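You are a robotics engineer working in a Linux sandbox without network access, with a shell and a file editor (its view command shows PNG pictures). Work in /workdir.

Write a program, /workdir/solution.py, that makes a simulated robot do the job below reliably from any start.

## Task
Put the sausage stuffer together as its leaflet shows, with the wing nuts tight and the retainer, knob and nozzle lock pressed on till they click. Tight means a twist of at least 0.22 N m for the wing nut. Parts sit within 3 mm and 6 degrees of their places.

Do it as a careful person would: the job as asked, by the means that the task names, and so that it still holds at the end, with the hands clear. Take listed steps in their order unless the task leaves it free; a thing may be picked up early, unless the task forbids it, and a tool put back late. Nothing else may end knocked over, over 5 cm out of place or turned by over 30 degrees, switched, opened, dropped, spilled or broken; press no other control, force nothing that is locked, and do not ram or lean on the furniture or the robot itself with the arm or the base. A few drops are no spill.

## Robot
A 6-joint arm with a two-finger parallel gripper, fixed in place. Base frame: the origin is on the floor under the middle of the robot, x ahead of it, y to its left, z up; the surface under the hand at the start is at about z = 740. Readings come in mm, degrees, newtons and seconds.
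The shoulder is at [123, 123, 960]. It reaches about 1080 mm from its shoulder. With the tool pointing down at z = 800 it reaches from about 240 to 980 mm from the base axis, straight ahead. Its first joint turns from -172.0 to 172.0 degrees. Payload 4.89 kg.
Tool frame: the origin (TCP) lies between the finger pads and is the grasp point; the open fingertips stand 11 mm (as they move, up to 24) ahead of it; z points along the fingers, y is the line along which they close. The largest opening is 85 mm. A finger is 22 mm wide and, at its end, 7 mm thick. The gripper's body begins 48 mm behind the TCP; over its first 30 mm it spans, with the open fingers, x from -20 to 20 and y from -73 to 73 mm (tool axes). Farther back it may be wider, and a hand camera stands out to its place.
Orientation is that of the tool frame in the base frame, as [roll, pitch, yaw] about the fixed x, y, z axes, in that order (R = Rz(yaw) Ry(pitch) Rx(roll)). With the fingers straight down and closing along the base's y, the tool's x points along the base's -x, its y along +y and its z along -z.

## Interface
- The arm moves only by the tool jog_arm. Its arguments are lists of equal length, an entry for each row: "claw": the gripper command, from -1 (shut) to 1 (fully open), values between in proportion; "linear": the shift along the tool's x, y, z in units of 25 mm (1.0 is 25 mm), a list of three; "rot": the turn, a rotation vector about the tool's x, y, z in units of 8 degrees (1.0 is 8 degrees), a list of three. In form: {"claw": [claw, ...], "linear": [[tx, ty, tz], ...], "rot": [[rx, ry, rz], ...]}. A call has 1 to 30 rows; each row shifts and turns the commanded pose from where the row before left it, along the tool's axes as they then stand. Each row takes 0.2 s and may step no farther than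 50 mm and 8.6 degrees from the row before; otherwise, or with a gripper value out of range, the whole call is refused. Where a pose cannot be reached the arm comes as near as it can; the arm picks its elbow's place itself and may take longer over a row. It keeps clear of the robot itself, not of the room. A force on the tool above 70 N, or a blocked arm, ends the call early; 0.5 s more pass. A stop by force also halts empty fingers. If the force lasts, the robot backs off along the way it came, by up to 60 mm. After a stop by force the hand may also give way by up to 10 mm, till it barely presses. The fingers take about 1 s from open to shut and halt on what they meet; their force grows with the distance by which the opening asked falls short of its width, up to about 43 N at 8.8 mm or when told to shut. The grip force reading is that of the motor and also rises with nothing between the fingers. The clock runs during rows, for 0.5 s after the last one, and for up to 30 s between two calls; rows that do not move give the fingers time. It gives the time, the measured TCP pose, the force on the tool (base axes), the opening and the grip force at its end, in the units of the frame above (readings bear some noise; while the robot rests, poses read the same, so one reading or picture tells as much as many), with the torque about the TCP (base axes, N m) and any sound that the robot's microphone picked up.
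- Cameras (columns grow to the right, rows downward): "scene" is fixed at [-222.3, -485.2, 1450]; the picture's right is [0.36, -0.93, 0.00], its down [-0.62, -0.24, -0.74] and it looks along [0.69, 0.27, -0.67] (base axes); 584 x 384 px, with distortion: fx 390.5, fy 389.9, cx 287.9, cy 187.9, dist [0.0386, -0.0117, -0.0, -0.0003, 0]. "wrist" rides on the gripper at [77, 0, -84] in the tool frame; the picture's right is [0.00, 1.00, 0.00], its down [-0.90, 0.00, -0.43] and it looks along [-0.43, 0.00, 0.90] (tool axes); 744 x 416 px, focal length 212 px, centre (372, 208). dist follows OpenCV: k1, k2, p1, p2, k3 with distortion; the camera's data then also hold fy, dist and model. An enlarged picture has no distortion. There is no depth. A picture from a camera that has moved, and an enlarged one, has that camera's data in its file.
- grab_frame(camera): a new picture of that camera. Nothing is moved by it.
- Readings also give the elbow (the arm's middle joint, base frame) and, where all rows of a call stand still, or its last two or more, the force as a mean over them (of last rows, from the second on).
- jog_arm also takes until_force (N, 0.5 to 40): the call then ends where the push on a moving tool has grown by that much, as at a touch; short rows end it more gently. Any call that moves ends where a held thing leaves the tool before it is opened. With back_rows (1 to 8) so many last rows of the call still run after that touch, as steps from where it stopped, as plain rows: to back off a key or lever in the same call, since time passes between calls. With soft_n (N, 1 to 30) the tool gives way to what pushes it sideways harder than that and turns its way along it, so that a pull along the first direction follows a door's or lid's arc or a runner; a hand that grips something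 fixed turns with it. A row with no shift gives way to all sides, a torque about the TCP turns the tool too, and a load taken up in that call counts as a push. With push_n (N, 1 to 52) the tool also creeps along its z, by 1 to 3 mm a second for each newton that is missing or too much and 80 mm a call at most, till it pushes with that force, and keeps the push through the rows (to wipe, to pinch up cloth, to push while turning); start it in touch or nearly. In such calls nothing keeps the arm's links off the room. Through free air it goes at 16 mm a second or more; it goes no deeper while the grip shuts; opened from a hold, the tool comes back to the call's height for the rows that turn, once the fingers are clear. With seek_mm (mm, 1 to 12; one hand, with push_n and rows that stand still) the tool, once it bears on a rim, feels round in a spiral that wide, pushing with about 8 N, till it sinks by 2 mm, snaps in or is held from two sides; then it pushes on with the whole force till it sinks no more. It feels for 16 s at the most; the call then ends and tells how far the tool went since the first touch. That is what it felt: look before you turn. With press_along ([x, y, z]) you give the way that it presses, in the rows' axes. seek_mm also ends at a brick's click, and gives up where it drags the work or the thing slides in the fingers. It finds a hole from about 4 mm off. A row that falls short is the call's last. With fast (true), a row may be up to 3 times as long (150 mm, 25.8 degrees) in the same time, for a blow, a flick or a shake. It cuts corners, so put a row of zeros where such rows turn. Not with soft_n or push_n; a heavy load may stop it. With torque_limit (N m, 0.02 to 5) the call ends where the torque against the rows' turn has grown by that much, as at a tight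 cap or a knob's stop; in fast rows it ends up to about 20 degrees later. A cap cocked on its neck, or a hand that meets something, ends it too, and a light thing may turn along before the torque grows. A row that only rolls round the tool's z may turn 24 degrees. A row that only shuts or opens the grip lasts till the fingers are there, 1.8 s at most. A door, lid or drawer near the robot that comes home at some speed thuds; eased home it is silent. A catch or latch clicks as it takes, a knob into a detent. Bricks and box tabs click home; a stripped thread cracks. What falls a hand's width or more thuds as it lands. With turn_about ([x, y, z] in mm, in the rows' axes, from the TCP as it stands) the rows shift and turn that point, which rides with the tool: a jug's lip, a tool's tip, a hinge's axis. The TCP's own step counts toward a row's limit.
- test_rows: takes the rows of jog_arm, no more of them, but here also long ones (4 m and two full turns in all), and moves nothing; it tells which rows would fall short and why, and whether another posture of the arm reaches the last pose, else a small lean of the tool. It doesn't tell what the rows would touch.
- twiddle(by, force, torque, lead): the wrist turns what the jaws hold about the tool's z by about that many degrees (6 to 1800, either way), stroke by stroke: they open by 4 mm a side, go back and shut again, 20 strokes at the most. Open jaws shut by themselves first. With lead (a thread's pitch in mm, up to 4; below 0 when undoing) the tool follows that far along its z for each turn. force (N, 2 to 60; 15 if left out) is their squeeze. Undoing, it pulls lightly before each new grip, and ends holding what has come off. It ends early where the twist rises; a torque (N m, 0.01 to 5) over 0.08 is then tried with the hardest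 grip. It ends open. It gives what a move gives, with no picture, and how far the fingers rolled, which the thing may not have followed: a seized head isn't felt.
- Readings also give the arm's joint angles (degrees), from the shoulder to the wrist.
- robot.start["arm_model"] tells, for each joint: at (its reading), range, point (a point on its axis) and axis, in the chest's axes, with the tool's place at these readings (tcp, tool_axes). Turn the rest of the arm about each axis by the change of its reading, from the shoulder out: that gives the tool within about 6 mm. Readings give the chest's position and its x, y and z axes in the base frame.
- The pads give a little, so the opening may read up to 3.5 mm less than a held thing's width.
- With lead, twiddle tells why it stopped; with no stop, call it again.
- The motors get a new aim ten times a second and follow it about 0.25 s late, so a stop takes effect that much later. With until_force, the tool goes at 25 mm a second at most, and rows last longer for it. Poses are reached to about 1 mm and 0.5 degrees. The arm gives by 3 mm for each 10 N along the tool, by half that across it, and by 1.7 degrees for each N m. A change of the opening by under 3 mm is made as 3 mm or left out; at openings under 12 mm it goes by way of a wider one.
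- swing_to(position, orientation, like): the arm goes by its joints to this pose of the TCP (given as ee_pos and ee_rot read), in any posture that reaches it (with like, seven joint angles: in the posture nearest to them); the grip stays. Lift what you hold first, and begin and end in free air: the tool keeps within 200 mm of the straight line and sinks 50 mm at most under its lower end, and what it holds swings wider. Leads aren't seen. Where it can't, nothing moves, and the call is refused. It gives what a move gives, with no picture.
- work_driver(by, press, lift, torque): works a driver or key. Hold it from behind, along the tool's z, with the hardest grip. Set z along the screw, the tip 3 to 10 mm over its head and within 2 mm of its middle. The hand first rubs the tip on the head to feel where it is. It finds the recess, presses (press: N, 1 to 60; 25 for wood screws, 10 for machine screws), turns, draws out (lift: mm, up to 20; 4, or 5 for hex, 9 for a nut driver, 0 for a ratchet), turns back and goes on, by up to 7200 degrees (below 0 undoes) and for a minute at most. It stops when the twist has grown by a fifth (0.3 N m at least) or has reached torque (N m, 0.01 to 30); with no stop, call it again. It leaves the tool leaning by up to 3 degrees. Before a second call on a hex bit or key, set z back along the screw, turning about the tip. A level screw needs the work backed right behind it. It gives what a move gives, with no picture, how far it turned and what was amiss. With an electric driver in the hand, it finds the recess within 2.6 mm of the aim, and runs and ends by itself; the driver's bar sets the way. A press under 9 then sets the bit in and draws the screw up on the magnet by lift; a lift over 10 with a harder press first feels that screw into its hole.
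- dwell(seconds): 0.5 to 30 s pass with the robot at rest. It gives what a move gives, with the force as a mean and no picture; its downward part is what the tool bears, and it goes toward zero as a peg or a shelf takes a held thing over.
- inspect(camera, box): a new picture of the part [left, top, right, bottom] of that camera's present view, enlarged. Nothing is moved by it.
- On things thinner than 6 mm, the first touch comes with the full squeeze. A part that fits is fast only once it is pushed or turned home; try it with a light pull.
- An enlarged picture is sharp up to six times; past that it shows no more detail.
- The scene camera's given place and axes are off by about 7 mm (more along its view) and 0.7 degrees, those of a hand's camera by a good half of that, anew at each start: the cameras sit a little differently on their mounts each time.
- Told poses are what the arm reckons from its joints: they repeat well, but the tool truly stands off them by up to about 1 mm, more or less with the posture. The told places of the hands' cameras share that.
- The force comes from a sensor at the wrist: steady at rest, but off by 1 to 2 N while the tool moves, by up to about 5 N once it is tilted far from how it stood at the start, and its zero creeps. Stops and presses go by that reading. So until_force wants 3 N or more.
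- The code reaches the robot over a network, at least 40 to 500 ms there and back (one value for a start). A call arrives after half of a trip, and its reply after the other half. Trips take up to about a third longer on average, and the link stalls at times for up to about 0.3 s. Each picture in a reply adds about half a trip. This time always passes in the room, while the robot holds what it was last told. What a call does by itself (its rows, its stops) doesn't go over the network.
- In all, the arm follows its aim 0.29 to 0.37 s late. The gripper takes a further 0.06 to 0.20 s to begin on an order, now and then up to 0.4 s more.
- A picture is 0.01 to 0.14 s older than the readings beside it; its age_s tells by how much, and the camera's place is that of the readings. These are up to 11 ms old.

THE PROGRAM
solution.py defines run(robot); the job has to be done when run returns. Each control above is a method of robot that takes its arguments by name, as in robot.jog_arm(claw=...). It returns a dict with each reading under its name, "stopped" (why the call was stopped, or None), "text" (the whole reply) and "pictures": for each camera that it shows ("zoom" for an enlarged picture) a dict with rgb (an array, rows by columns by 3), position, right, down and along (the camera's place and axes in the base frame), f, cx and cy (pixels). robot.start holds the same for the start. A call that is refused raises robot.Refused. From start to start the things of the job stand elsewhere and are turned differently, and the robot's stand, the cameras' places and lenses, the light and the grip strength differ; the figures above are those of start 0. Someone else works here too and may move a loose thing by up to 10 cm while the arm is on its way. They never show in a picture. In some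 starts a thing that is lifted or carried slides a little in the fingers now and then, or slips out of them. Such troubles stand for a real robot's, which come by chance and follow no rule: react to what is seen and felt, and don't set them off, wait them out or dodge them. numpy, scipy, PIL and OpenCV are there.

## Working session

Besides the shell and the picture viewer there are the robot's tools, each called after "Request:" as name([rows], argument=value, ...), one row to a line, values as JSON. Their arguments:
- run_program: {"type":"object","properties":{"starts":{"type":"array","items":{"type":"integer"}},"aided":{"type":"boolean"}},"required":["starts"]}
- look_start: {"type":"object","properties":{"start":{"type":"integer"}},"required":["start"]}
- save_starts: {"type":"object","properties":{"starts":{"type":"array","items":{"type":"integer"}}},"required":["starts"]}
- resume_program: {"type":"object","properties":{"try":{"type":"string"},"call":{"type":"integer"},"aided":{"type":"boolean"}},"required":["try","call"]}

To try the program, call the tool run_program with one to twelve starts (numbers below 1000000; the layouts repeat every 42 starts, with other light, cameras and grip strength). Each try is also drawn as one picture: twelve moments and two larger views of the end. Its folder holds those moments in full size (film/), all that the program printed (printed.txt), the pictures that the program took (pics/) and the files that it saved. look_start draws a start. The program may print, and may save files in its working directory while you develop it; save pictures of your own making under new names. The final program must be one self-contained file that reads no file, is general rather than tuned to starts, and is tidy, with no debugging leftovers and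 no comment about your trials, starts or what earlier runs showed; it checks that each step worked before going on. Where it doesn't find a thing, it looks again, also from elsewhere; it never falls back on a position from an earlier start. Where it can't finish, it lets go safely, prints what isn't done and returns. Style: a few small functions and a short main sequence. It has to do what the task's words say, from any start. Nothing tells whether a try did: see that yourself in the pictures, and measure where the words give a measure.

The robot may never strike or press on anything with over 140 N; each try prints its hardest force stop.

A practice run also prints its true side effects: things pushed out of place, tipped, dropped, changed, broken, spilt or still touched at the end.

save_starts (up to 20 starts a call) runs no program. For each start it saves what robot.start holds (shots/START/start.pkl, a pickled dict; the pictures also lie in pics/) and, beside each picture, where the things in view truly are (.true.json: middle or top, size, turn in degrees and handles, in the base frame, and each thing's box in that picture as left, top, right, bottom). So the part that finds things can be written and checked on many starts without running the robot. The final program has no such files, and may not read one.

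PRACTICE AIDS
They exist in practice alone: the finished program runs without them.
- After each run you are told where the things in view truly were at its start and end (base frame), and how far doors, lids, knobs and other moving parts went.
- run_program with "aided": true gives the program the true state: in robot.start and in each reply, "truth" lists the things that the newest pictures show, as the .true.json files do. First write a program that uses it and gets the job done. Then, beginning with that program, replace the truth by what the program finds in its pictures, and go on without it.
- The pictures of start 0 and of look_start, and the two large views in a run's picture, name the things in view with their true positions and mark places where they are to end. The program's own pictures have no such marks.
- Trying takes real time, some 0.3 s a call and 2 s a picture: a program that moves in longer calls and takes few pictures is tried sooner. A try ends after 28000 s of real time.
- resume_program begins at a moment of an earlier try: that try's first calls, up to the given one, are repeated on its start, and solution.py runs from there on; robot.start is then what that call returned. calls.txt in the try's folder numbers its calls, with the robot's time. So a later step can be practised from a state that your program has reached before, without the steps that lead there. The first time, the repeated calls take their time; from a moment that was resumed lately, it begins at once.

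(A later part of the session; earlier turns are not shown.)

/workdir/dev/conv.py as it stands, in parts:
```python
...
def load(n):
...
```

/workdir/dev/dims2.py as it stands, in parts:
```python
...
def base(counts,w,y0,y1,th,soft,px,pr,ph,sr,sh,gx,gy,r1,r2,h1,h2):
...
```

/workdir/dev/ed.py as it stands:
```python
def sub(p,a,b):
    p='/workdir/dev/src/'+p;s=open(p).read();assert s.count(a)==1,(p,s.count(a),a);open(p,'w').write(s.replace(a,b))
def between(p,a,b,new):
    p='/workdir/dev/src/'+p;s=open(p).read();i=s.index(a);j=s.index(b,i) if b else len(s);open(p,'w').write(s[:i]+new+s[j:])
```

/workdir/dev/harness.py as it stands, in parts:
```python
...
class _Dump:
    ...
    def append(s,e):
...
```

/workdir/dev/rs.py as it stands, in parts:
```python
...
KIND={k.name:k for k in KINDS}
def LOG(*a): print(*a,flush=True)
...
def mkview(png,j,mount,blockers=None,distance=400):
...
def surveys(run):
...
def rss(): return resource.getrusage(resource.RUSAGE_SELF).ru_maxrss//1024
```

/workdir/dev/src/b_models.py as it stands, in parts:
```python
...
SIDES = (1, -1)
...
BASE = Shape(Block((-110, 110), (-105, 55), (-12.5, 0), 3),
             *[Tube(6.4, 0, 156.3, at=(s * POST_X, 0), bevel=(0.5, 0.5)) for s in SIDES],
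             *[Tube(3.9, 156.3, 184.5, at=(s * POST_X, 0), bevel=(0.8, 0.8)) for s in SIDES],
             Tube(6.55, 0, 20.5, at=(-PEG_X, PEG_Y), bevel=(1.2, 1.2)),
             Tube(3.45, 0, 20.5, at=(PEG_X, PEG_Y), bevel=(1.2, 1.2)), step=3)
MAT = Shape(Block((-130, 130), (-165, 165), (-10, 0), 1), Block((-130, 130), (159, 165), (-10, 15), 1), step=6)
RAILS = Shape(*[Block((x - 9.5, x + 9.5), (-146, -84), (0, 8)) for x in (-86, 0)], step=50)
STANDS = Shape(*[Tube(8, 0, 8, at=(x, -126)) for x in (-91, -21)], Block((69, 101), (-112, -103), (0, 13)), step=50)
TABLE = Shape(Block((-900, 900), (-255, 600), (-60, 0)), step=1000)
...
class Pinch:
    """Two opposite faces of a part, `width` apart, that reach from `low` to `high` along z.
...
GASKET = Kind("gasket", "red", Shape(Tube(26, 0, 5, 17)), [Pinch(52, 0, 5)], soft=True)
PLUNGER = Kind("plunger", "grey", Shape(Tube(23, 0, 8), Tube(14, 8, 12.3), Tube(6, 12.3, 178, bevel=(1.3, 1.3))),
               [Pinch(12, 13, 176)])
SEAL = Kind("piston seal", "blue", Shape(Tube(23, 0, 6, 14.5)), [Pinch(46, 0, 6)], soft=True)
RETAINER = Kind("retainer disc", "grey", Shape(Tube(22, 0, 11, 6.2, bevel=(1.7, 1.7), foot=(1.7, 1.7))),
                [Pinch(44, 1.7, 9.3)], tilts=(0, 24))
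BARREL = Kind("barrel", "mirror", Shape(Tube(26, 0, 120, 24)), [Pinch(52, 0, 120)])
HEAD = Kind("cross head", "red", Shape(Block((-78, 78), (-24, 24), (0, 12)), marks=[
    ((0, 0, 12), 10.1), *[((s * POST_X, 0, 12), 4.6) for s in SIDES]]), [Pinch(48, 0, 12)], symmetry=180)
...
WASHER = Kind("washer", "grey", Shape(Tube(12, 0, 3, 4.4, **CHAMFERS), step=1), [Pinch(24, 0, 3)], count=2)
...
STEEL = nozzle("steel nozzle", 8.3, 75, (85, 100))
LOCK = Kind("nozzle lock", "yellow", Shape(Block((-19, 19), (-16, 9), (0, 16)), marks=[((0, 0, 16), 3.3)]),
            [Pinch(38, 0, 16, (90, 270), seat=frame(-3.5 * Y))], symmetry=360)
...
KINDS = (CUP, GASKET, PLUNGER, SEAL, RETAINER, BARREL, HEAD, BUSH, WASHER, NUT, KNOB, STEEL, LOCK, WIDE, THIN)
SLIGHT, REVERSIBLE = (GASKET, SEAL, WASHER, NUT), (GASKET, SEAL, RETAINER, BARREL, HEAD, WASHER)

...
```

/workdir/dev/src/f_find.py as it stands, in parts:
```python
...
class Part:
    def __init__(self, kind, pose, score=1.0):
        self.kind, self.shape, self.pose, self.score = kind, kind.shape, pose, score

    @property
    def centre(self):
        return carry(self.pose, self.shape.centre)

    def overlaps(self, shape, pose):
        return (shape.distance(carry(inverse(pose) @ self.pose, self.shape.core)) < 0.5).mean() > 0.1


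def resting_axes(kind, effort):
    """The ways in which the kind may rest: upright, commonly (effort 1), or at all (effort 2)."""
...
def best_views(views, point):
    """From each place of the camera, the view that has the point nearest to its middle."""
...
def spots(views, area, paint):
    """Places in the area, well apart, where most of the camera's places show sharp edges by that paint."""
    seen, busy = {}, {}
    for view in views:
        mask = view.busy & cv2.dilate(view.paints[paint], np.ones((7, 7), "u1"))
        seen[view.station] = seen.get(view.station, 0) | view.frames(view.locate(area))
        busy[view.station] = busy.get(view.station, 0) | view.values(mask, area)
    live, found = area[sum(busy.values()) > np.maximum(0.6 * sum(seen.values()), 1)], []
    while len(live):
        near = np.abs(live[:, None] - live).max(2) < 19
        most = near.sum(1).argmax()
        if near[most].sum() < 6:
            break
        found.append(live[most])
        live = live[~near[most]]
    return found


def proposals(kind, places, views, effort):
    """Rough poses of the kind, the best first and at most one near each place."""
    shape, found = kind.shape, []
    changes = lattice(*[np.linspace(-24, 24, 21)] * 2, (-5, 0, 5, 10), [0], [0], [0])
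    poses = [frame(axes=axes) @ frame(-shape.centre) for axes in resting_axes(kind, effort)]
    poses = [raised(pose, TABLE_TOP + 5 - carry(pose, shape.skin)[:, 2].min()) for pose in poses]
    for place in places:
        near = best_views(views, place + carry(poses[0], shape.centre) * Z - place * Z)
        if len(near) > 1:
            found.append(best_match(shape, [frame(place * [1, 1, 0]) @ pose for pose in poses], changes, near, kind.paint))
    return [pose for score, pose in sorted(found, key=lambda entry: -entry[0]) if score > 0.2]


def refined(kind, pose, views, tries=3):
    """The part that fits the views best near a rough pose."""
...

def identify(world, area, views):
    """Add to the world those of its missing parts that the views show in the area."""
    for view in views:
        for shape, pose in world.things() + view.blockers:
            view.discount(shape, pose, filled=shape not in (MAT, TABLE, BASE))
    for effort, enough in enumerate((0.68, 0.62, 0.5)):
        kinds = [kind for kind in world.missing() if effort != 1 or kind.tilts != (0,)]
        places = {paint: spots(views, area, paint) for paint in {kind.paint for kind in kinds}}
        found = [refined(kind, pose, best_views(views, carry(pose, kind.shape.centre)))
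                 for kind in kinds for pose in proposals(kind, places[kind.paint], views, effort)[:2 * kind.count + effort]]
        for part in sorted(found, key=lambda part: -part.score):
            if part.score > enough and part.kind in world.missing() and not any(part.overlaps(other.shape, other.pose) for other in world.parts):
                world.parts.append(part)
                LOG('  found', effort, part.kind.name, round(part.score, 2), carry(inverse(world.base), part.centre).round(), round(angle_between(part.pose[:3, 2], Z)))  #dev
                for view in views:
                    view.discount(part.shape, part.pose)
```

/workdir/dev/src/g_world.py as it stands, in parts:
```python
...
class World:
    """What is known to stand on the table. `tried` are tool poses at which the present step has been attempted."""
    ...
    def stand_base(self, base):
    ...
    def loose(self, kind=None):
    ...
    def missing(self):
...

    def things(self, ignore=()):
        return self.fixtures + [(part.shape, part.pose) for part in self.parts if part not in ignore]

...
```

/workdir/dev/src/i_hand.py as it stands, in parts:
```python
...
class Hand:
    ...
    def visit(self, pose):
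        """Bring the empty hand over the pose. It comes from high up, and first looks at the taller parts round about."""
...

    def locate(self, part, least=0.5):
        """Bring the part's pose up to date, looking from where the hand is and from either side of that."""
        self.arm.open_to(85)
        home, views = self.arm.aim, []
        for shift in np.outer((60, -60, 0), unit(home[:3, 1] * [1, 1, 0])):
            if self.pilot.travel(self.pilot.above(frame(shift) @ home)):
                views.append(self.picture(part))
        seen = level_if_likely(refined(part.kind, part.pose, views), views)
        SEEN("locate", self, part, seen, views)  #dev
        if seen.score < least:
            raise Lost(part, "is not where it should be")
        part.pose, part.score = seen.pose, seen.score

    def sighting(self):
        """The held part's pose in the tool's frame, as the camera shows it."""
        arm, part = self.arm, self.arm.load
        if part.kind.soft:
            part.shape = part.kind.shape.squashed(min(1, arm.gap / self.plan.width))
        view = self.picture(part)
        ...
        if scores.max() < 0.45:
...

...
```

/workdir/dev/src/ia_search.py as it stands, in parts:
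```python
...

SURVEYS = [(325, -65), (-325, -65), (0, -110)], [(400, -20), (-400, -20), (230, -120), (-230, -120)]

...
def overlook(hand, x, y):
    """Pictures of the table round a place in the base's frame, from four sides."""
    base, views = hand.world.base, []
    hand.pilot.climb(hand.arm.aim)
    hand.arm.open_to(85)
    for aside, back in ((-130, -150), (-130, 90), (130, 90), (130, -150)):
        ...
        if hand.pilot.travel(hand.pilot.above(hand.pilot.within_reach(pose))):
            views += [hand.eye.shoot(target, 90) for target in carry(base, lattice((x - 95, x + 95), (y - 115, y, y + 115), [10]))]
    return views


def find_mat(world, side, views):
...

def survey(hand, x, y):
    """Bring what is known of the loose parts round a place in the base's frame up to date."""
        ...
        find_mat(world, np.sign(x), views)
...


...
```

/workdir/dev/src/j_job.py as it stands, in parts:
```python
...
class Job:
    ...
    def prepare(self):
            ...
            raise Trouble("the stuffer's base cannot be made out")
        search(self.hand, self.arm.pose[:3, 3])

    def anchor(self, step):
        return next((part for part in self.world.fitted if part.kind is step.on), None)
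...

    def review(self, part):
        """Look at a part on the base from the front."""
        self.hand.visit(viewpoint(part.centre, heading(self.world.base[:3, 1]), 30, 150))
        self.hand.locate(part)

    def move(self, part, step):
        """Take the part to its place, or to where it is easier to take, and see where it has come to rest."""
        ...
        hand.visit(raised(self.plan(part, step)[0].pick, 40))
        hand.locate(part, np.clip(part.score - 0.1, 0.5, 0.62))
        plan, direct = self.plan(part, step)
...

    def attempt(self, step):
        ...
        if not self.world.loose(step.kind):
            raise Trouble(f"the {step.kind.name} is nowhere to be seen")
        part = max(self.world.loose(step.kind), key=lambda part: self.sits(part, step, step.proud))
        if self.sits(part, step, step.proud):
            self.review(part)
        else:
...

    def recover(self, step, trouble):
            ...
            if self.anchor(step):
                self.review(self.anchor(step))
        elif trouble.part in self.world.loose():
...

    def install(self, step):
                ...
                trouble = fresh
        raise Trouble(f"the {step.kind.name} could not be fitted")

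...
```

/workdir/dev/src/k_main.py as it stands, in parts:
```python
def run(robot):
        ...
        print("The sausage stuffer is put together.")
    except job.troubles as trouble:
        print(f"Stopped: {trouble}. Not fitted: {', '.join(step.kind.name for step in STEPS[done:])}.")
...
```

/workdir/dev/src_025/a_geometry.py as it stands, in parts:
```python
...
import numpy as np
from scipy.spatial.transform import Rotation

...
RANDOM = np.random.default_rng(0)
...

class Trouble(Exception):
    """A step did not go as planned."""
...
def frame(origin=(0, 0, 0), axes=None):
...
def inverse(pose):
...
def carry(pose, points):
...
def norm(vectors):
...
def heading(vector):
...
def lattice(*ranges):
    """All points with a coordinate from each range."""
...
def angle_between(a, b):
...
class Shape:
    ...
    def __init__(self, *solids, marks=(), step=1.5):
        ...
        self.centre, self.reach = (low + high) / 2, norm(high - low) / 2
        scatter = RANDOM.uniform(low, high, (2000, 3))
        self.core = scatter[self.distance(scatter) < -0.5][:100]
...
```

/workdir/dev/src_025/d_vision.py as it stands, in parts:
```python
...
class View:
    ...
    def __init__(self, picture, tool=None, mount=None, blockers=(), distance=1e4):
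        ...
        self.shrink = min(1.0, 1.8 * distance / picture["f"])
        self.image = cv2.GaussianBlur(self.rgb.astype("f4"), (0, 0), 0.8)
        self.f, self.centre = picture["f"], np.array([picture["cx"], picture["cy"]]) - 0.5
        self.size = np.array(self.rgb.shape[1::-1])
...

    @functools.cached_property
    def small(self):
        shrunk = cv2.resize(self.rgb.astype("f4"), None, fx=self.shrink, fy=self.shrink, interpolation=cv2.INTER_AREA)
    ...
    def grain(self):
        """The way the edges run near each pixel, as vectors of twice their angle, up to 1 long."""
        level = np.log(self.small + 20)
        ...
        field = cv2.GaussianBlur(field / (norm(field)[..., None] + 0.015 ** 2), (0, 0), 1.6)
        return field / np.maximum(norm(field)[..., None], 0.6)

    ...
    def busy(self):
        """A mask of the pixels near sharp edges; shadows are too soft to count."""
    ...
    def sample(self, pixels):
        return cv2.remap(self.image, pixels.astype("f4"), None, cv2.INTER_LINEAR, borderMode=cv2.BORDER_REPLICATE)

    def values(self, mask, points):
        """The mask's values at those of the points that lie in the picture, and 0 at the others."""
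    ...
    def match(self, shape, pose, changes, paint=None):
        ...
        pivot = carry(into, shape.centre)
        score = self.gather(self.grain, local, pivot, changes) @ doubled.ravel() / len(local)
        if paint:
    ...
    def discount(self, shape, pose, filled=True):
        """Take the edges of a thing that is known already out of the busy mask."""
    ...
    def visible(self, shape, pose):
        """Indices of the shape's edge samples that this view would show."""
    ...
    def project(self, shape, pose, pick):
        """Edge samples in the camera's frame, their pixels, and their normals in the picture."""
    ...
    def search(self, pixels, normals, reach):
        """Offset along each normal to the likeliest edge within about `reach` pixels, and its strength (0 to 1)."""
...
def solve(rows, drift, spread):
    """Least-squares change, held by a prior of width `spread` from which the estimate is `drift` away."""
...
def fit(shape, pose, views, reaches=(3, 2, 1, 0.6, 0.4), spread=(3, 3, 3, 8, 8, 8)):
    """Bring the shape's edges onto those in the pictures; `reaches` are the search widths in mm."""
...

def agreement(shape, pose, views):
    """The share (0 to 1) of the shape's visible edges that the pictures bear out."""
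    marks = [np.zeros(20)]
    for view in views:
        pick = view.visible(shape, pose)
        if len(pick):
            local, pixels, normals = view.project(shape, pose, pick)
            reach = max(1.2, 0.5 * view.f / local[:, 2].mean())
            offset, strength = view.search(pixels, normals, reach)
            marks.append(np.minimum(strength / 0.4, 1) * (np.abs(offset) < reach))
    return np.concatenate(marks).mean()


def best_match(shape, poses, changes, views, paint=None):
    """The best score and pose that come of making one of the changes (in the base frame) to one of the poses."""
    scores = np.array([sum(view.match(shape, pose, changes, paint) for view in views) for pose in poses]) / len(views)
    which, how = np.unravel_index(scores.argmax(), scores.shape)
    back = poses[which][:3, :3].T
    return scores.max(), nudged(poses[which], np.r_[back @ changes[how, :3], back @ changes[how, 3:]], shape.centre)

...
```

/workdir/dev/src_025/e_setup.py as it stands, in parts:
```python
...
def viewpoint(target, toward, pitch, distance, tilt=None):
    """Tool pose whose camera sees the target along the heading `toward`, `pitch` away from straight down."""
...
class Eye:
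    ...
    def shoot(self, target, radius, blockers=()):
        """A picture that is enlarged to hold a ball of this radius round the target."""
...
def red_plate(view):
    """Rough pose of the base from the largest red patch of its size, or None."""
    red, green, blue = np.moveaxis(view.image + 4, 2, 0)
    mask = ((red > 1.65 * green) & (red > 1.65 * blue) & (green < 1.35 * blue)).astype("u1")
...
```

```bash
cd /workdir/dev; cp -r src src_026; cat > e1.py <<'EOF'
from ed import *
sub('d_vision.py','''        self.image = cv2.GaussianBlur(self.rgb.astype("f4"), (0, 0), 0.8)
''','''        self.fine = cv2.GaussianBlur(self.rgb.astype("u2") * 256, (0, 0), 0.8)
''')
sub('d_vision.py','''    @functools.cached_property
    def small(self):''','''    @property
    def small(self):''')
sub('d_vision.py','''as vectors of twice their angle, up to 1 long."""''','''as vectors of twice their angle, up to 100 long."""''')
sub('d_vision.py','''        return field / np.maximum(norm(field)[..., None], 0.6)''','''        return np.round(100 * field / np.maximum(norm(field)[..., None], 0.6)).astype("i1")''')
sub('d_vision.py','''        return cv2.remap(self.image, pixels.astype("f4"), None, cv2.INTER_LINEAR, borderMode=cv2.BORDER_REPLICATE)''',
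'''        return cv2.remap(self.fine, pixels.astype("f4"), None, cv2.INTER_LINEAR, borderMode=cv2.BORDER_REPLICATE) / np.float32(256)''')
sub('d_vision.py','''@ doubled.ravel() / len(local)''','''@ doubled.ravel() / (100 * len(local))''')
sub('e_setup.py','''np.moveaxis(view.image + 4, 2, 0)''','''np.moveaxis(view.fine / 256 + 4, 2, 0)''')
between('d_vision.py','def agreement','def best_match','''def agreement(shape, pose, views):
    """The share (0 to 1) of the shape's visible edges that the pictures bear out, each camera's aim being a little off."""
    marks = [np.zeros(20)]
    for view in views:
        pick = view.visible(shape, pose)
        if len(pick):
            local, pixels, normals = view.project(shape, pose, pick)
            reach, slack, tries = max(1.2, 0.5 * view.f / local[:, 2].mean()), 0.003 * view.f, []
            for width in (reach + slack, reach, 0):
                offset, strength = view.search(pixels, normals, reach)
                tries.append(np.minimum(strength / 0.4, 1) * (np.abs(offset) < reach))
                if width:
                    offset, strength = view.search(pixels, normals, width)
                    pixels = pixels + solve(np.c_[normals, offset] * strength[:, None], 0, (slack, slack))
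            marks.append(max(tries, key=np.sum))
    return np.concatenate(marks).mean()


''')
EOF
python3 e1.py; cat > t30.py <<'EOF'
exec(open('/workdir/dev/rs.py').read())
def old(shape, pose, views):
    marks = [np.zeros(20)]
    for view in views:
        pick = view.visible(shape, pose)
        if len(pick):
            local, pixels, normals = view.project(shape, pose, pick)
            reach = max(1.2, 0.5 * view.f / local[:, 2].mean())
            offset, strength = view.search(pixels, normals, reach)
            marks.append(np.minimum(strength / 0.4, 1) * (np.abs(offset) < reach))
    return np.concatenate(marks).mean()
for run,k in (('026_start17',2),('026_start17',0),('026_start11',2),('026_start1',1)):
    C=pickle.load(open(f'/workdir/runs/{run}/state0.pkl','rb'));mount=np.array(C['mount']);base=np.array(C['base'])
    V=[mkview(p,j,mount) for p,j in surveys(run)[k]]
    print(run,k)
    for n,P in C['parts']:
        P=np.array(P);K=KIND[n];c=carry(P,K.shape.centre);near=best_views(V,c)
        if len(near)<3: continue
        P=fit(K.shape,P,near,(2,1.2,.6),(3,3,3,5,5,5))
        print(f'  {n:14} {old(K.shape,P,near):.2f} {agreement(K.shape,P,near):.2f}')
EOF
OMP_NUM_THREADS=1 python3 t30.py
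```

```text
026_start17 2
  washer         0.77 0.85
  thin nozzle    0.68 0.84
  palm knob      0.64 0.75
  steel nozzle   0.65 0.78
  wide nozzle    0.65 0.85
  guide bush     0.61 0.87
  nozzle lock    0.58 0.88
  wing nut       0.50 0.56
  wing nut       0.45 0.53
026_start17 0
  cross head     0.77 0.92
  piston seal    0.76 0.84
  plunger        0.70 0.85
  outlet cup     0.73 0.80
  gasket         0.72 0.77
  retainer disc  0.65 0.83
  barrel         0.71 0.79
026_start11 2
  thin nozzle    0.83 0.86
  washer         0.81 0.84
  palm knob      0.67 0.73
  wing nut       0.68 0.76
  wide nozzle    0.85 0.90
  guide bush     0.79 0.84
  nozzle lock    0.83 0.88
  steel nozzle   0.72 0.81
  wing nut       0.51 0.57
026_start1 1
  retainer disc  0.76 0.80
  outlet cup     0.72 0.76
  piston seal    0.80 0.81
  thin nozzle    0.84 0.87
  washer         0.85 0.87
  palm knob      0.79 0.80
  washer         0.56 0.56
  wing nut       0.62 0.64
```

```bash
cd /workdir/dev; cat > e2.py <<'EOF'
from ed import *
between('f_find.py','def identify',None,'''def identify(world, area, views, efforts):
    """Add to the world those of its missing parts that the views show clearly. Returns doubtful ones, the best first."""
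    doubtful = []
    for view in views:
        for shape, pose in world.things() + view.blockers:
            if shape not in (STANDS, RAILS):
                view.discount(shape, pose, filled=shape not in (MAT, TABLE, BASE))
    for effort in efforts:
        kinds = [kind for kind in world.missing() if effort != 1 or kind.tilts != (0,)]
        places = {paint: spots(views, area, paint) for paint in {kind.paint for kind in kinds}}
        found = [refined(kind, pose, best_views(views, carry(pose, kind.shape.centre)))
                 for kind in kinds for pose in proposals(kind, places[kind.paint], views, effort)[:2 * kind.count + effort]]
        for part in sorted(found, key=lambda part: -part.score):
            if part.score > 0.72 and world.admits(part):
                world.parts.append(part)
                LOG('  found', effort, part.kind.name, round(part.score, 2), carry(inverse(world.base), part.centre).round(), round(angle_between(part.pose[:3, 2], Z)))  #dev
                for view in views:
                    view.discount(part.shape, part.pose)
        doubtful += [part for part in found if part.score > 0.48]
    return sorted(doubtful, key=lambda part: -part.score)
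''')
sub('g_world.py','''    def things(self''','''    def admits(self, part):
        """Whether a part of this kind is missing, and no other is known to be in its place."""
        return part.kind in self.missing() and not any(part.overlaps(other.shape, other.pose) for other in self.parts)

    def things(self''')
sub('b_models.py','marks=[((0, 0, 16), 3.3)])','marks=[((0, 0, z), 3.3) for z in (0, 16)])')
sub('b_models.py','(GASKET, SEAL, RETAINER, BARREL, HEAD, WASHER)','(GASKET, SEAL, RETAINER, BARREL, HEAD, WASHER, LOCK)')
EOF
python3 e2.py; cat > t26.py <<'EOF'
exec(open('/workdir/dev/rs.py').read())
run=sys.argv[1];C=pickle.load(open(f'/workdir/runs/{run}/state0.pkl','rb'));mount=np.array(C['mount']);base=np.array(C['base'])
w=World();w.stand_base(base)
S=surveys(run)
for s,(x,y) in zip(S[0:3:2],[(-325,-65),(325,-65)]):
    V=[mkview(p,j,mount) for p,j in s]
    t=time.time()
    if abs(x)>300: find_mat(w,np.sign(x),V)
    for part in identify(w,carry(w.base, lattice(np.arange(x - 230, x + 231, 4), np.arange(-248, y + 171, 4), [-3])),V,(0,1)):
        if w.admits(part): print('   doubt',part.kind.name, round(part.score, 2), carry(inverse(w.base), part.centre).round(), round(angle_between(part.pose[:3, 2], Z)))
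    print('t',time.time()-t,rss());del V
EOF
(OMP_NUM_THREADS=1 python3 t26.py 026_start1 > o1.txt; OMP_NUM_THREADS=1 python3 t26.py 026_start8 >> o1.txt) & (OMP_NUM_THREADS=1 python3 t26.py 026_start17 > o2.txt;OMP_NUM_THREADS=1 python3 t26.py 026_start11 >> o2.txt); wait; cat o1.txt o2.txt
```

```text
  found 0 cross head 0.91 [-335.  -61.    0.] 1
  found 0 plunger 0.86 [-394.   20.   84.] 0
  found 0 retainer disc 0.85 [-173. -207.   -0.] 1
  found 0 barrel 0.84 [-270.   63.   55.] 0
  found 0 piston seal 0.8 [-290. -166.    5.] 0
  found 0 outlet cup 0.8 [-215.  -55.   19.] 0
  found 0 gasket 0.75 [-375. -166.    5.] 1
t 40.3271963596344 326
  found 0 palm knob 0.94 [175.   8.  13.] 0
  found 0 nozzle lock 0.93 [434. -63.  -4.] 24
  found 0 washer 0.88 [ 270. -177.    4.] 2
  found 0 guide bush 0.88 [ 322. -205.    5.] 0
  found 0 thin nozzle 0.87 [243. -35.  27.] 0
  found 0 wide nozzle 0.86 [418.  75.  37.] 0
  found 0 washer 0.81 [ 200. -176.    3.] 9
  found 1 steel nozzle 0.82 [ 334. -134.    6.] 95
   doubt wing nut 0.66 [301.   1.   3.] 89
   doubt wing nut 0.6 [185.  83.   2.] 93
t 18.833094120025635 326
  found 0 cross head 0.98 [-343.  -69.    0.] 0
  found 0 plunger 0.87 [-411.    2.   84.] 0
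  found 0 barrel 0.82 [-323.   66.   56.] 0
  found 0 retainer disc 0.81 [-154. -200.   -2.] 23
  found 0 piston seal 0.81 [-292. -171.    5.] 0
  found 0 gasket 0.8 [-377. -176.    4.] 1
  found 0 outlet cup 0.8 [-223.  -57.   19.] 0
t 31.127982139587402 269
  found 0 palm knob 0.94 [224. -75.  13.] 0
  found 0 nozzle lock 0.93 [384. -63.   3.] 0
  found 0 washer 0.92 [ 269. -175.    4.] 1
  found 0 thin nozzle 0.9 [247.  84.  28.] 0
  found 0 wide nozzle 0.87 [ 381. -197.   37.] 0
  found 0 guide bush 0.85 [289.  -1.   6.] 1
  found 0 washer 0.83 [ 199. -175.    3.] 8
  found 1 steel nozzle 0.86 [406.  69.   7.] 95
  found 1 wing nut 0.78 [145. -88.  -7.] 87
   doubt wing nut 0.64 [318. -53.   3.] 90
t 12.64028024673462 269
  found 0 cross head 0.92 [-349.  -69.   -0.] 0
  found 0 plunger 0.85 [-253.   34.   84.] 0
  found 0 piston seal 0.85 [-300. -173.    5.] 2
  found 0 retainer disc 0.84 [-175. -213.   -0.] 1
  found 0 outlet cup 0.8 [-229.  -60.   19.] 0
  found 0 barrel 0.79 [-354.   47.   55.] 0
  found 0 gasket 0.78 [-385. -176.    4.] 1
t 39.13994646072388 279
  found 0 wide nozzle 0.9 [ 330. -181.   37.] 0
  found 0 nozzle lock 0.89 [369.  44.   1.] 0
  found 0 guide bush 0.87 [293.   1.   5.] 1
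  found 0 washer 0.87 [ 200. -174.    3.] 4
  found 0 thin nozzle 0.86 [ 180. -107.   27.] 0
  found 0 washer 0.82 [ 271. -174.    2.] 7
  found 1 steel nozzle 0.79 [429. -98.  -0.] 104
  found 1 palm knob 0.76 [130. -72.   6.] 89
   doubt wing nut 0.59 [253. -97.   3.] 89
   doubt wing nut 0.59 [328. -84.   3.] 88
t 24.366761207580566 279
  found 0 cross head 0.92 [-419.   25.    0.] 0
  found 0 retainer disc 0.8 [-304.  -28.    0.] 2
  found 0 barrel 0.79 [-306.   67.   55.] 0
  found 0 piston seal 0.79 [-290. -164.    5.] 0
  found 0 plunger 0.78 [-215.   59.   84.] 0
  found 0 gasket 0.77 [-375. -164.    5.] 1
  found 0 outlet cup 0.77 [-215.  -53.   19.] 0
t 31.802934169769287 268
  found 0 wide nozzle 0.9 [ 344. -139.   37.] 0
  found 0 nozzle lock 0.88 [411. -89.   2.] 1
  found 0 thin nozzle 0.86 [ 217. -108.   27.] 0
  found 0 washer 0.85 [ 270. -175.    3.] 1
  found 0 guide bush 0.84 [263.  60.   5.] 1
  found 0 washer 0.84 [ 200. -174.    4.] 3
  found 1 steel nozzle 0.81 [ 405. -208.    2.] 90
  found 1 wing nut 0.76 [146.  71.  -8.] 89
  found 1 palm knob 0.73 [139. -19.   3.] 67
   doubt wing nut 0.57 [324. -44.   2.] 93
t 18.049203872680664 268
```

```bash
cd /workdir/dev; OMP_NUM_THREADS=1 python3 -m cProfile -s cumtime t26.py 026_start1 | grep -vE 'found|doubt' | head -45 | cut -c1-140
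```

```text
t 18.90322184562683 329
t 9.712087154388428 329
         17985219 function calls (17969603 primitive calls) in 30.148 seconds

   Ordered by: cumulative time

   ncalls  tottime  percall  cumtime  percall filename:lineno(function)
    415/1    0.004    0.000   30.153   30.153 {built-in method builtins.exec}
        1    0.001    0.001   30.153   30.153 t26.py:1(<module>)
        2    0.002    0.001   26.915   13.458 f_find.py:97(identify)
    13413    0.069    0.000   15.828    0.001 {built-in method builtins.sum}
     1045    0.017    0.000   14.903    0.014 d_vision.py:206(best_match)
    22494    0.019    0.000   14.814    0.001 d_vision.py:208(<genexpr>)
    18051    1.081    0.000   14.795    0.001 d_vision.py:83(match)
       31    0.015    0.000   12.118    0.391 f_find.py:63(proposals)
       57    0.002    0.000   12.066    0.212 f_find.py:76(refined)
    35766    3.310    0.000    8.438    0.000 d_vision.py:74(gather)
      175    0.021    0.000    7.797    0.045 d_vision.py:173(fit)
     6662    1.258    0.000    6.811    0.001 a_geometry.py:208(hides)
     2960    0.083    0.000    6.637    0.002 d_vision.py:103(visible)
    73083    0.133    0.000    5.400    0.000 a_geometry.py:181(distance)
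   617759    4.573    0.000    4.573    0.000 {method 'reduce' of 'numpy.ufunc' objects}
    60686    3.527    0.000    3.527    0.000 {remap}
   151595    1.207    0.000    3.418    0.000 a_geometry.py:153(distance)
   304364    0.183    0.000    2.843    0.000 a_geometry.py:71(norm)
      173    0.008    0.000    2.765    0.016 f_find.py:36(likeness)
      173    0.028    0.000    2.714    0.016 d_vision.py:188(agreement)
   304364    0.831    0.000    2.633    0.000 _linalg.py:2623(norm)
    74234    0.934    0.000    2.614    0.000 numeric.py:1556(cross)
     4536    0.048    0.000    2.610    0.001 d_vision.py:145(edge_equations)
    23279    0.298    0.000    2.544    0.000 d_vision.py:115(project)
     7996    0.729    0.000    2.267    0.000 d_vision.py:123(search)
      116    0.078    0.001    2.022    0.017 d_vision.py:214(shake)
    27119    0.648    0.000    1.969    0.000 a_geometry.py:198(outline)
   162512    0.046    0.000    1.773    0.000 {method 'max' of 'numpy.ndarray' objects}
   162512    0.029    0.000    1.727    0.000 _methods.py:41(_amax)
   253686    0.455    0.000    1.691    0.000 numeric.py:1482(moveaxis)
        2    0.000    0.000    1.690    0.845 ia_search.py:51(find_mat)
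      792    0.009    0.000    1.557    0.002 d_vision.py:94(discount)
    93295    1.537    0.000    1.537    0.000 a_geometry.py:127(distance)
      144    0.011    0.000    1.433    0.010 functools.py:1009(__get__)
     1289    0.070    0.000    1.179    0.001 a_geometry.py:157(edges)
       10    0.249    0.025    1.120    0.112 f_find.py:45(spots)
   507372    0.658    0.000    1.039    0.000 numeric.py:1420(normalize_axis_tuple)
    18884    0.011    0.000    1.032    0.000 {method 'mean' of 'numpy.ndarray' objects}
```

```bash
cd /workdir/dev; cat > e3.py <<'EOF'
from ed import *
between('f_find.py','    live, found = area[','def proposals','''    live, found = area[sum(busy.values()) > np.maximum(0.6 * sum(seen.values()), 1)], []
    near = cdist(live, live, "chebyshev") < 19
    while near.sum(1).max(initial=0) > 5:
        most = near.sum(1).argmax()
        found.append(live[most])
        near &= np.outer(~near[most], ~near[most])
    return found


''')
sub('a_geometry.py','from scipy.spatial.transform','from scipy.spatial.distance import cdist\nfrom scipy.spatial.transform')
sub('b_models.py','''               [Pinch(12, 13, 176)])''','''               [Pinch(12, 13, 176)], tilts=(0, 96))''')
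sub('b_models.py','''[Pinch(52, 0, 120)])''','''[Pinch(52, 0, 120)], tilts=(0, 90))''')
EOF
python3 e3.py; cat > t31.py <<'EOF'
exec(open('/workdir/dev/rs.py').read())
run=sys.argv[1];C=pickle.load(open(f'/workdir/runs/{run}/state2.pkl','rb'));mount=np.array(C['mount']);base=np.array(C['base'])
w=World();w.stand_base(base);w.fixtures+=[(MAT,np.array(C['mats'][0])),(MAT,np.array(C['mats'][1]))]
w.parts=[Part(KIND[n],np.array(P)) for n,P in C['parts'] if n!='plunger']
w.parts.append(Part(WASHER,base@frame((270,-175,3))))
S=surveys(run);x,y=0,-45
V=[mkview(p,j,mount) for p,j in S[7]]
t=time.time()
area=carry(w.base, lattice(np.arange(x - 230, x + 231, 4), np.arange(-248, y + 171, 4), [-3]))
for part in identify(w,area,V,eval(sys.argv[2])):
    if w.admits(part): print('   doubt',part.kind.name, round(part.score, 2), carry(inverse(w.base), part.centre).round(), round(angle_between(part.pose[:3, 2], Z)))
print('t',time.time()-t,rss());print(carry(inverse(base),spots(V,area,'grey'))[:,:2].round().tolist())
EOF
OMP_NUM_THREADS=1 python3 t31.py 026_start8 "(0,1)"
```

```text
t 3.0467114448547363 228
[[-82.0, 80.0], [-6.0, -96.0], [-114.0, -68.0], [-114.0, -36.0], [62.0, 84.0], [18.0, -92.0]]
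```

```bash
cd /workdir/dev; cat > e4.py <<'EOF'
from ed import *
sub('a_geometry.py','''        scatter = RANDOM''','''        length = (high - low).max()
        shares = np.linspace(-0.5, 0.5, 2 * int(length // 60) + 3)[1::2]
        self.spine = self.centre + np.outer(shares, length * np.eye(3)[(high - low).argmax()])
        scatter = RANDOM''')
sub('f_find.py','''    poses = [frame(axes=axes) @ frame(-shape.centre) for axes in resting_axes(kind, effort)]
''','''    poses = [frame(axes=axes) @ frame(-point) for axes in resting_axes(kind, effort) for point in shape.spine]
''')
EOF
python3 e4.py; sed -i 's/V=\[mkview(p,j,mount) for p,j in S\[7\]\]/V=[mkview(p,j,mount,[(BASE,base)]+[(p.shape,p.pose) for p in w.parts if p.kind is CUP]) for p,j in S[7]]/' t31.py; OMP_NUM_THREADS=1 python3 t31.py 026_start8 "(0,1)"; python3 - <<'EOF'
exec(open('/workdir/dev/rs.py').read())
for k in KINDS: print(k.name,k.shape.spine.round().tolist(),[len(list(resting_axes(k,e))) for e in range(3)])
EOF
```

```text
  found 1 plunger 0.79 [-0. 95.  0.] 96
t 5.902324199676514 228
[[-6.0, -96.0], [-114.0, -68.0], [-114.0, -36.0], [18.0, -92.0]]
outlet cup [[-0.0, -36.0, 24.0], [-0.0, 7.0, 24.0]] [73, 73, 4526]
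gasket [[-0.0, 0.0, 2.0]] [1, 1, 283]
plunger [[0.0, 0.0, 30.0], [0.0, 0.0, 89.0], [0.0, 0.0, 148.0]] [1, 121, 1322]
piston seal [[0.0, 0.0, 3.0]] [1, 1, 253]
retainer disc [[0.0, 0.0, 6.0]] [1, 41, 241]
barrel [[-0.0, 0.0, 20.0], [-0.0, 0.0, 60.0], [-0.0, 0.0, 100.0]] [1, 90, 535]
cross head [[-52.0, 0.0, 6.0], [0.0, 0.0, 6.0], [52.0, 0.0, 6.0]] [52, 52, 1906]
guide bush [[-0.0, 0.0, 10.0]] [1, 152, 332]
washer [[-0.0, 0.0, 2.0]] [1, 1, 133]
wing nut [[0.0, 0.0, 10.0]] [15, 44, 900]
palm knob [[0.0, 0.0, 18.0]] [1, 89, 486]
steel nozzle [[-0.0, 0.0, 19.0], [-0.0, 0.0, 56.0]] [1, 110, 607]
nozzle lock [[0.0, -4.0, 8.0]] [31, 31, 1147]
wide nozzle [[-0.0, 0.0, 21.0], [-0.0, 0.0, 64.0]] [1, 61, 662]
thin nozzle [[-0.0, 0.0, 16.0], [-0.0, 0.0, 49.0]] [1, 50, 541]
```

```bash
cd /workdir/dev; cat > e5.py <<'EOF'
from ed import *
sub('f_find.py','''for axes in resting_axes(kind, effort) for point in shape.spine]''','''for axes in resting_axes(kind, effort)
             for point in (shape.spine if effort else [shape.centre])]''')
sub('ia_search.py','''SURVEYS = [(325, -65), (-325, -65), (0, -110)], [(400, -20), (-400, -20), (230, -120), (-230, -120)]''',
'''SURVEYS = [(325, -65), (-325, -65), (0, -45)], [(side * x, y) for side in SIDES for x, y in ((200, -120), (380, 70), (540, -90))]''')
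sub('ia_search.py','''    base, views = hand.world.base, []
    hand.pilot.climb''','''    base, views = hand.world.base, []
    stuffer = [(BASE, base)] + [(part.shape, part.pose) for part in hand.world.fitted]
    hand.pilot.climb''')
sub('ia_search.py','''            views += [hand.eye.shoot(target, 90) for target in carry(base, lattice((x - 95, x + 95), (y - 115, y, y + 115), [10]))]''',
'''            targets = carry(base, lattice((x - 95, x + 95), (y - 115, y, y + 115), [10]))
            views += [hand.eye.shoot(target, 90, stuffer) for target in targets]''')
between('ia_search.py','def survey(',None,'''def verify(hand, part):
    """Add a doubtful part to the world if a close look bears it out."""
    hand.world.parts.append(part)
    try:
        hand.review(part, 0.62)
    except Trouble:
        hand.world.parts.remove(part)


def survey(hand, x, y, efforts=(0, 1, 2)):
    """Bring what is known of the loose parts round a place in the base's frame up to date."""
    world, views = hand.world, overlook(hand, x, y)
    if abs(x) > 300 and np.sign(x) not in world.mats:
        find_mat(world, np.sign(x), views)
    for part in world.loose():
        near = best_views(views, part.centre)
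        if len(near) > 2 and refined(part.kind, part.pose, near, 0).score < 0.45:
            world.parts.remove(part)
    area = carry(world.base, lattice(np.arange(x - 230, x + 231, 4), np.arange(max(y - 200, -248), y + 171, 4), [-3]))
    for part in identify(world, area, views, efforts):
        if world.admits(part):
            LOG('  doubt', part.kind.name, round(part.score, 2), carry(inverse(world.base), part.centre).round(), round(angle_between(part.pose[:3, 2], Z)))  #dev
            verify(hand, part)


def search(hand, near):
    """Survey the table, beginning near a point, until no part is missing."""
    near = carry(inverse(hand.world.base), near)[:2]
    for x, y in [place for places in SURVEYS for place in sorted(places, key=lambda place: norm(place - near))]:
        if hand.world.missing():
            LOG('  survey', x, y, [kind.name for kind in hand.world.missing()], hand.arm.reading["time"])  #dev
            survey(hand, x, y)
''')
sub('f_find.py','''        for shape, pose in world.things() + view.blockers:''','''        for shape, pose in world.things() + view.blockers[:1]:''')
sub('i_hand.py','''    def locate(self, part, least=0.5):''','''    def locate(self, part, least=0.55):''')
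sub('i_hand.py','''    def sighting(self):''','''    def review(self, part, least=0.55):
        """Go to a part and locate it from the front."""
        self.visit(viewpoint(part.centre, heading(self.world.base[:3, 1]), 30, 150))
        self.locate(part, least)

    def sighting(self):''')
between('j_job.py','    def review(self','    def move(self','')
sub('j_job.py','''        hand.locate(part, np.clip(part.score - 0.1, 0.5, 0.62))''','''        hand.locate(part)''')
sub('j_job.py','''            self.review(part)''','''            self.hand.review(part)''')
sub('j_job.py','''self.review(self.anchor(step))''','''self.hand.review(self.anchor(step))''')
sub('j_job.py','''        search(self.hand, self.arm.pose[:3, 3])

    def anchor''','''        for x, y in SURVEYS[0][1::-1]:
            survey(self.hand, x, y, (0, 1))
        search(self.hand, self.arm.pose[:3, 3])

    def anchor''')
sub('j_job.py','''            raise Trouble(f"the {step.kind.name} is nowhere to be seen")''','''            raise Stuck(f"the {step.kind.name} is nowhere to be seen")''')
sub('j_job.py','''        raise Trouble(f"the {step.kind.name} could not be fitted")''','''        raise Stuck(f"the {step.kind.name} could not be fitted")''')
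sub('a_geometry.py','''class Trouble(Exception):''','''class Stuck(Exception):
    """The job cannot be finished."""


class Trouble(Exception):''')
sub('k_main.py','except job.troubles as trouble','except (Stuck, *job.troubles) as trouble')
EOF
python3 e5.py; cat > mon.sh <<'EOF'
#!/bin/bash
# memory monitor
while true; do echo "$(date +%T) $(free -m | awk '/Mem/{print $3,$7}') $(ps -eo rss,pcpu,comm --sort=-rss | head -4 | tail -3 | tr -s ' \n' ' ')"; sleep 10; done
EOF
chmod +x mon.sh; python3 build.py x_steps.py; python3 names.py -u; (setsid nohup ./mon.sh > /tmp/mon.txt 2>&1 &)
```

```text
unused points in line_samples
unused axis in edges
unused signs in edges
unused step in __init__
unused points in distance
unused across in seams
unused tip in finger_shape
unused inner in finger_shape
unused reach in fit
unused reach in calibrate
unused area in identify
unused places in identify
unused kind in loose
unused ignore in things
unused pose in landing
unused pose in headway
unused cost in grips
unused lever in grips
unused stuffer in overlook
unused top in press
unused place in detours
no such attribute: set()
never used: {'run'}
```

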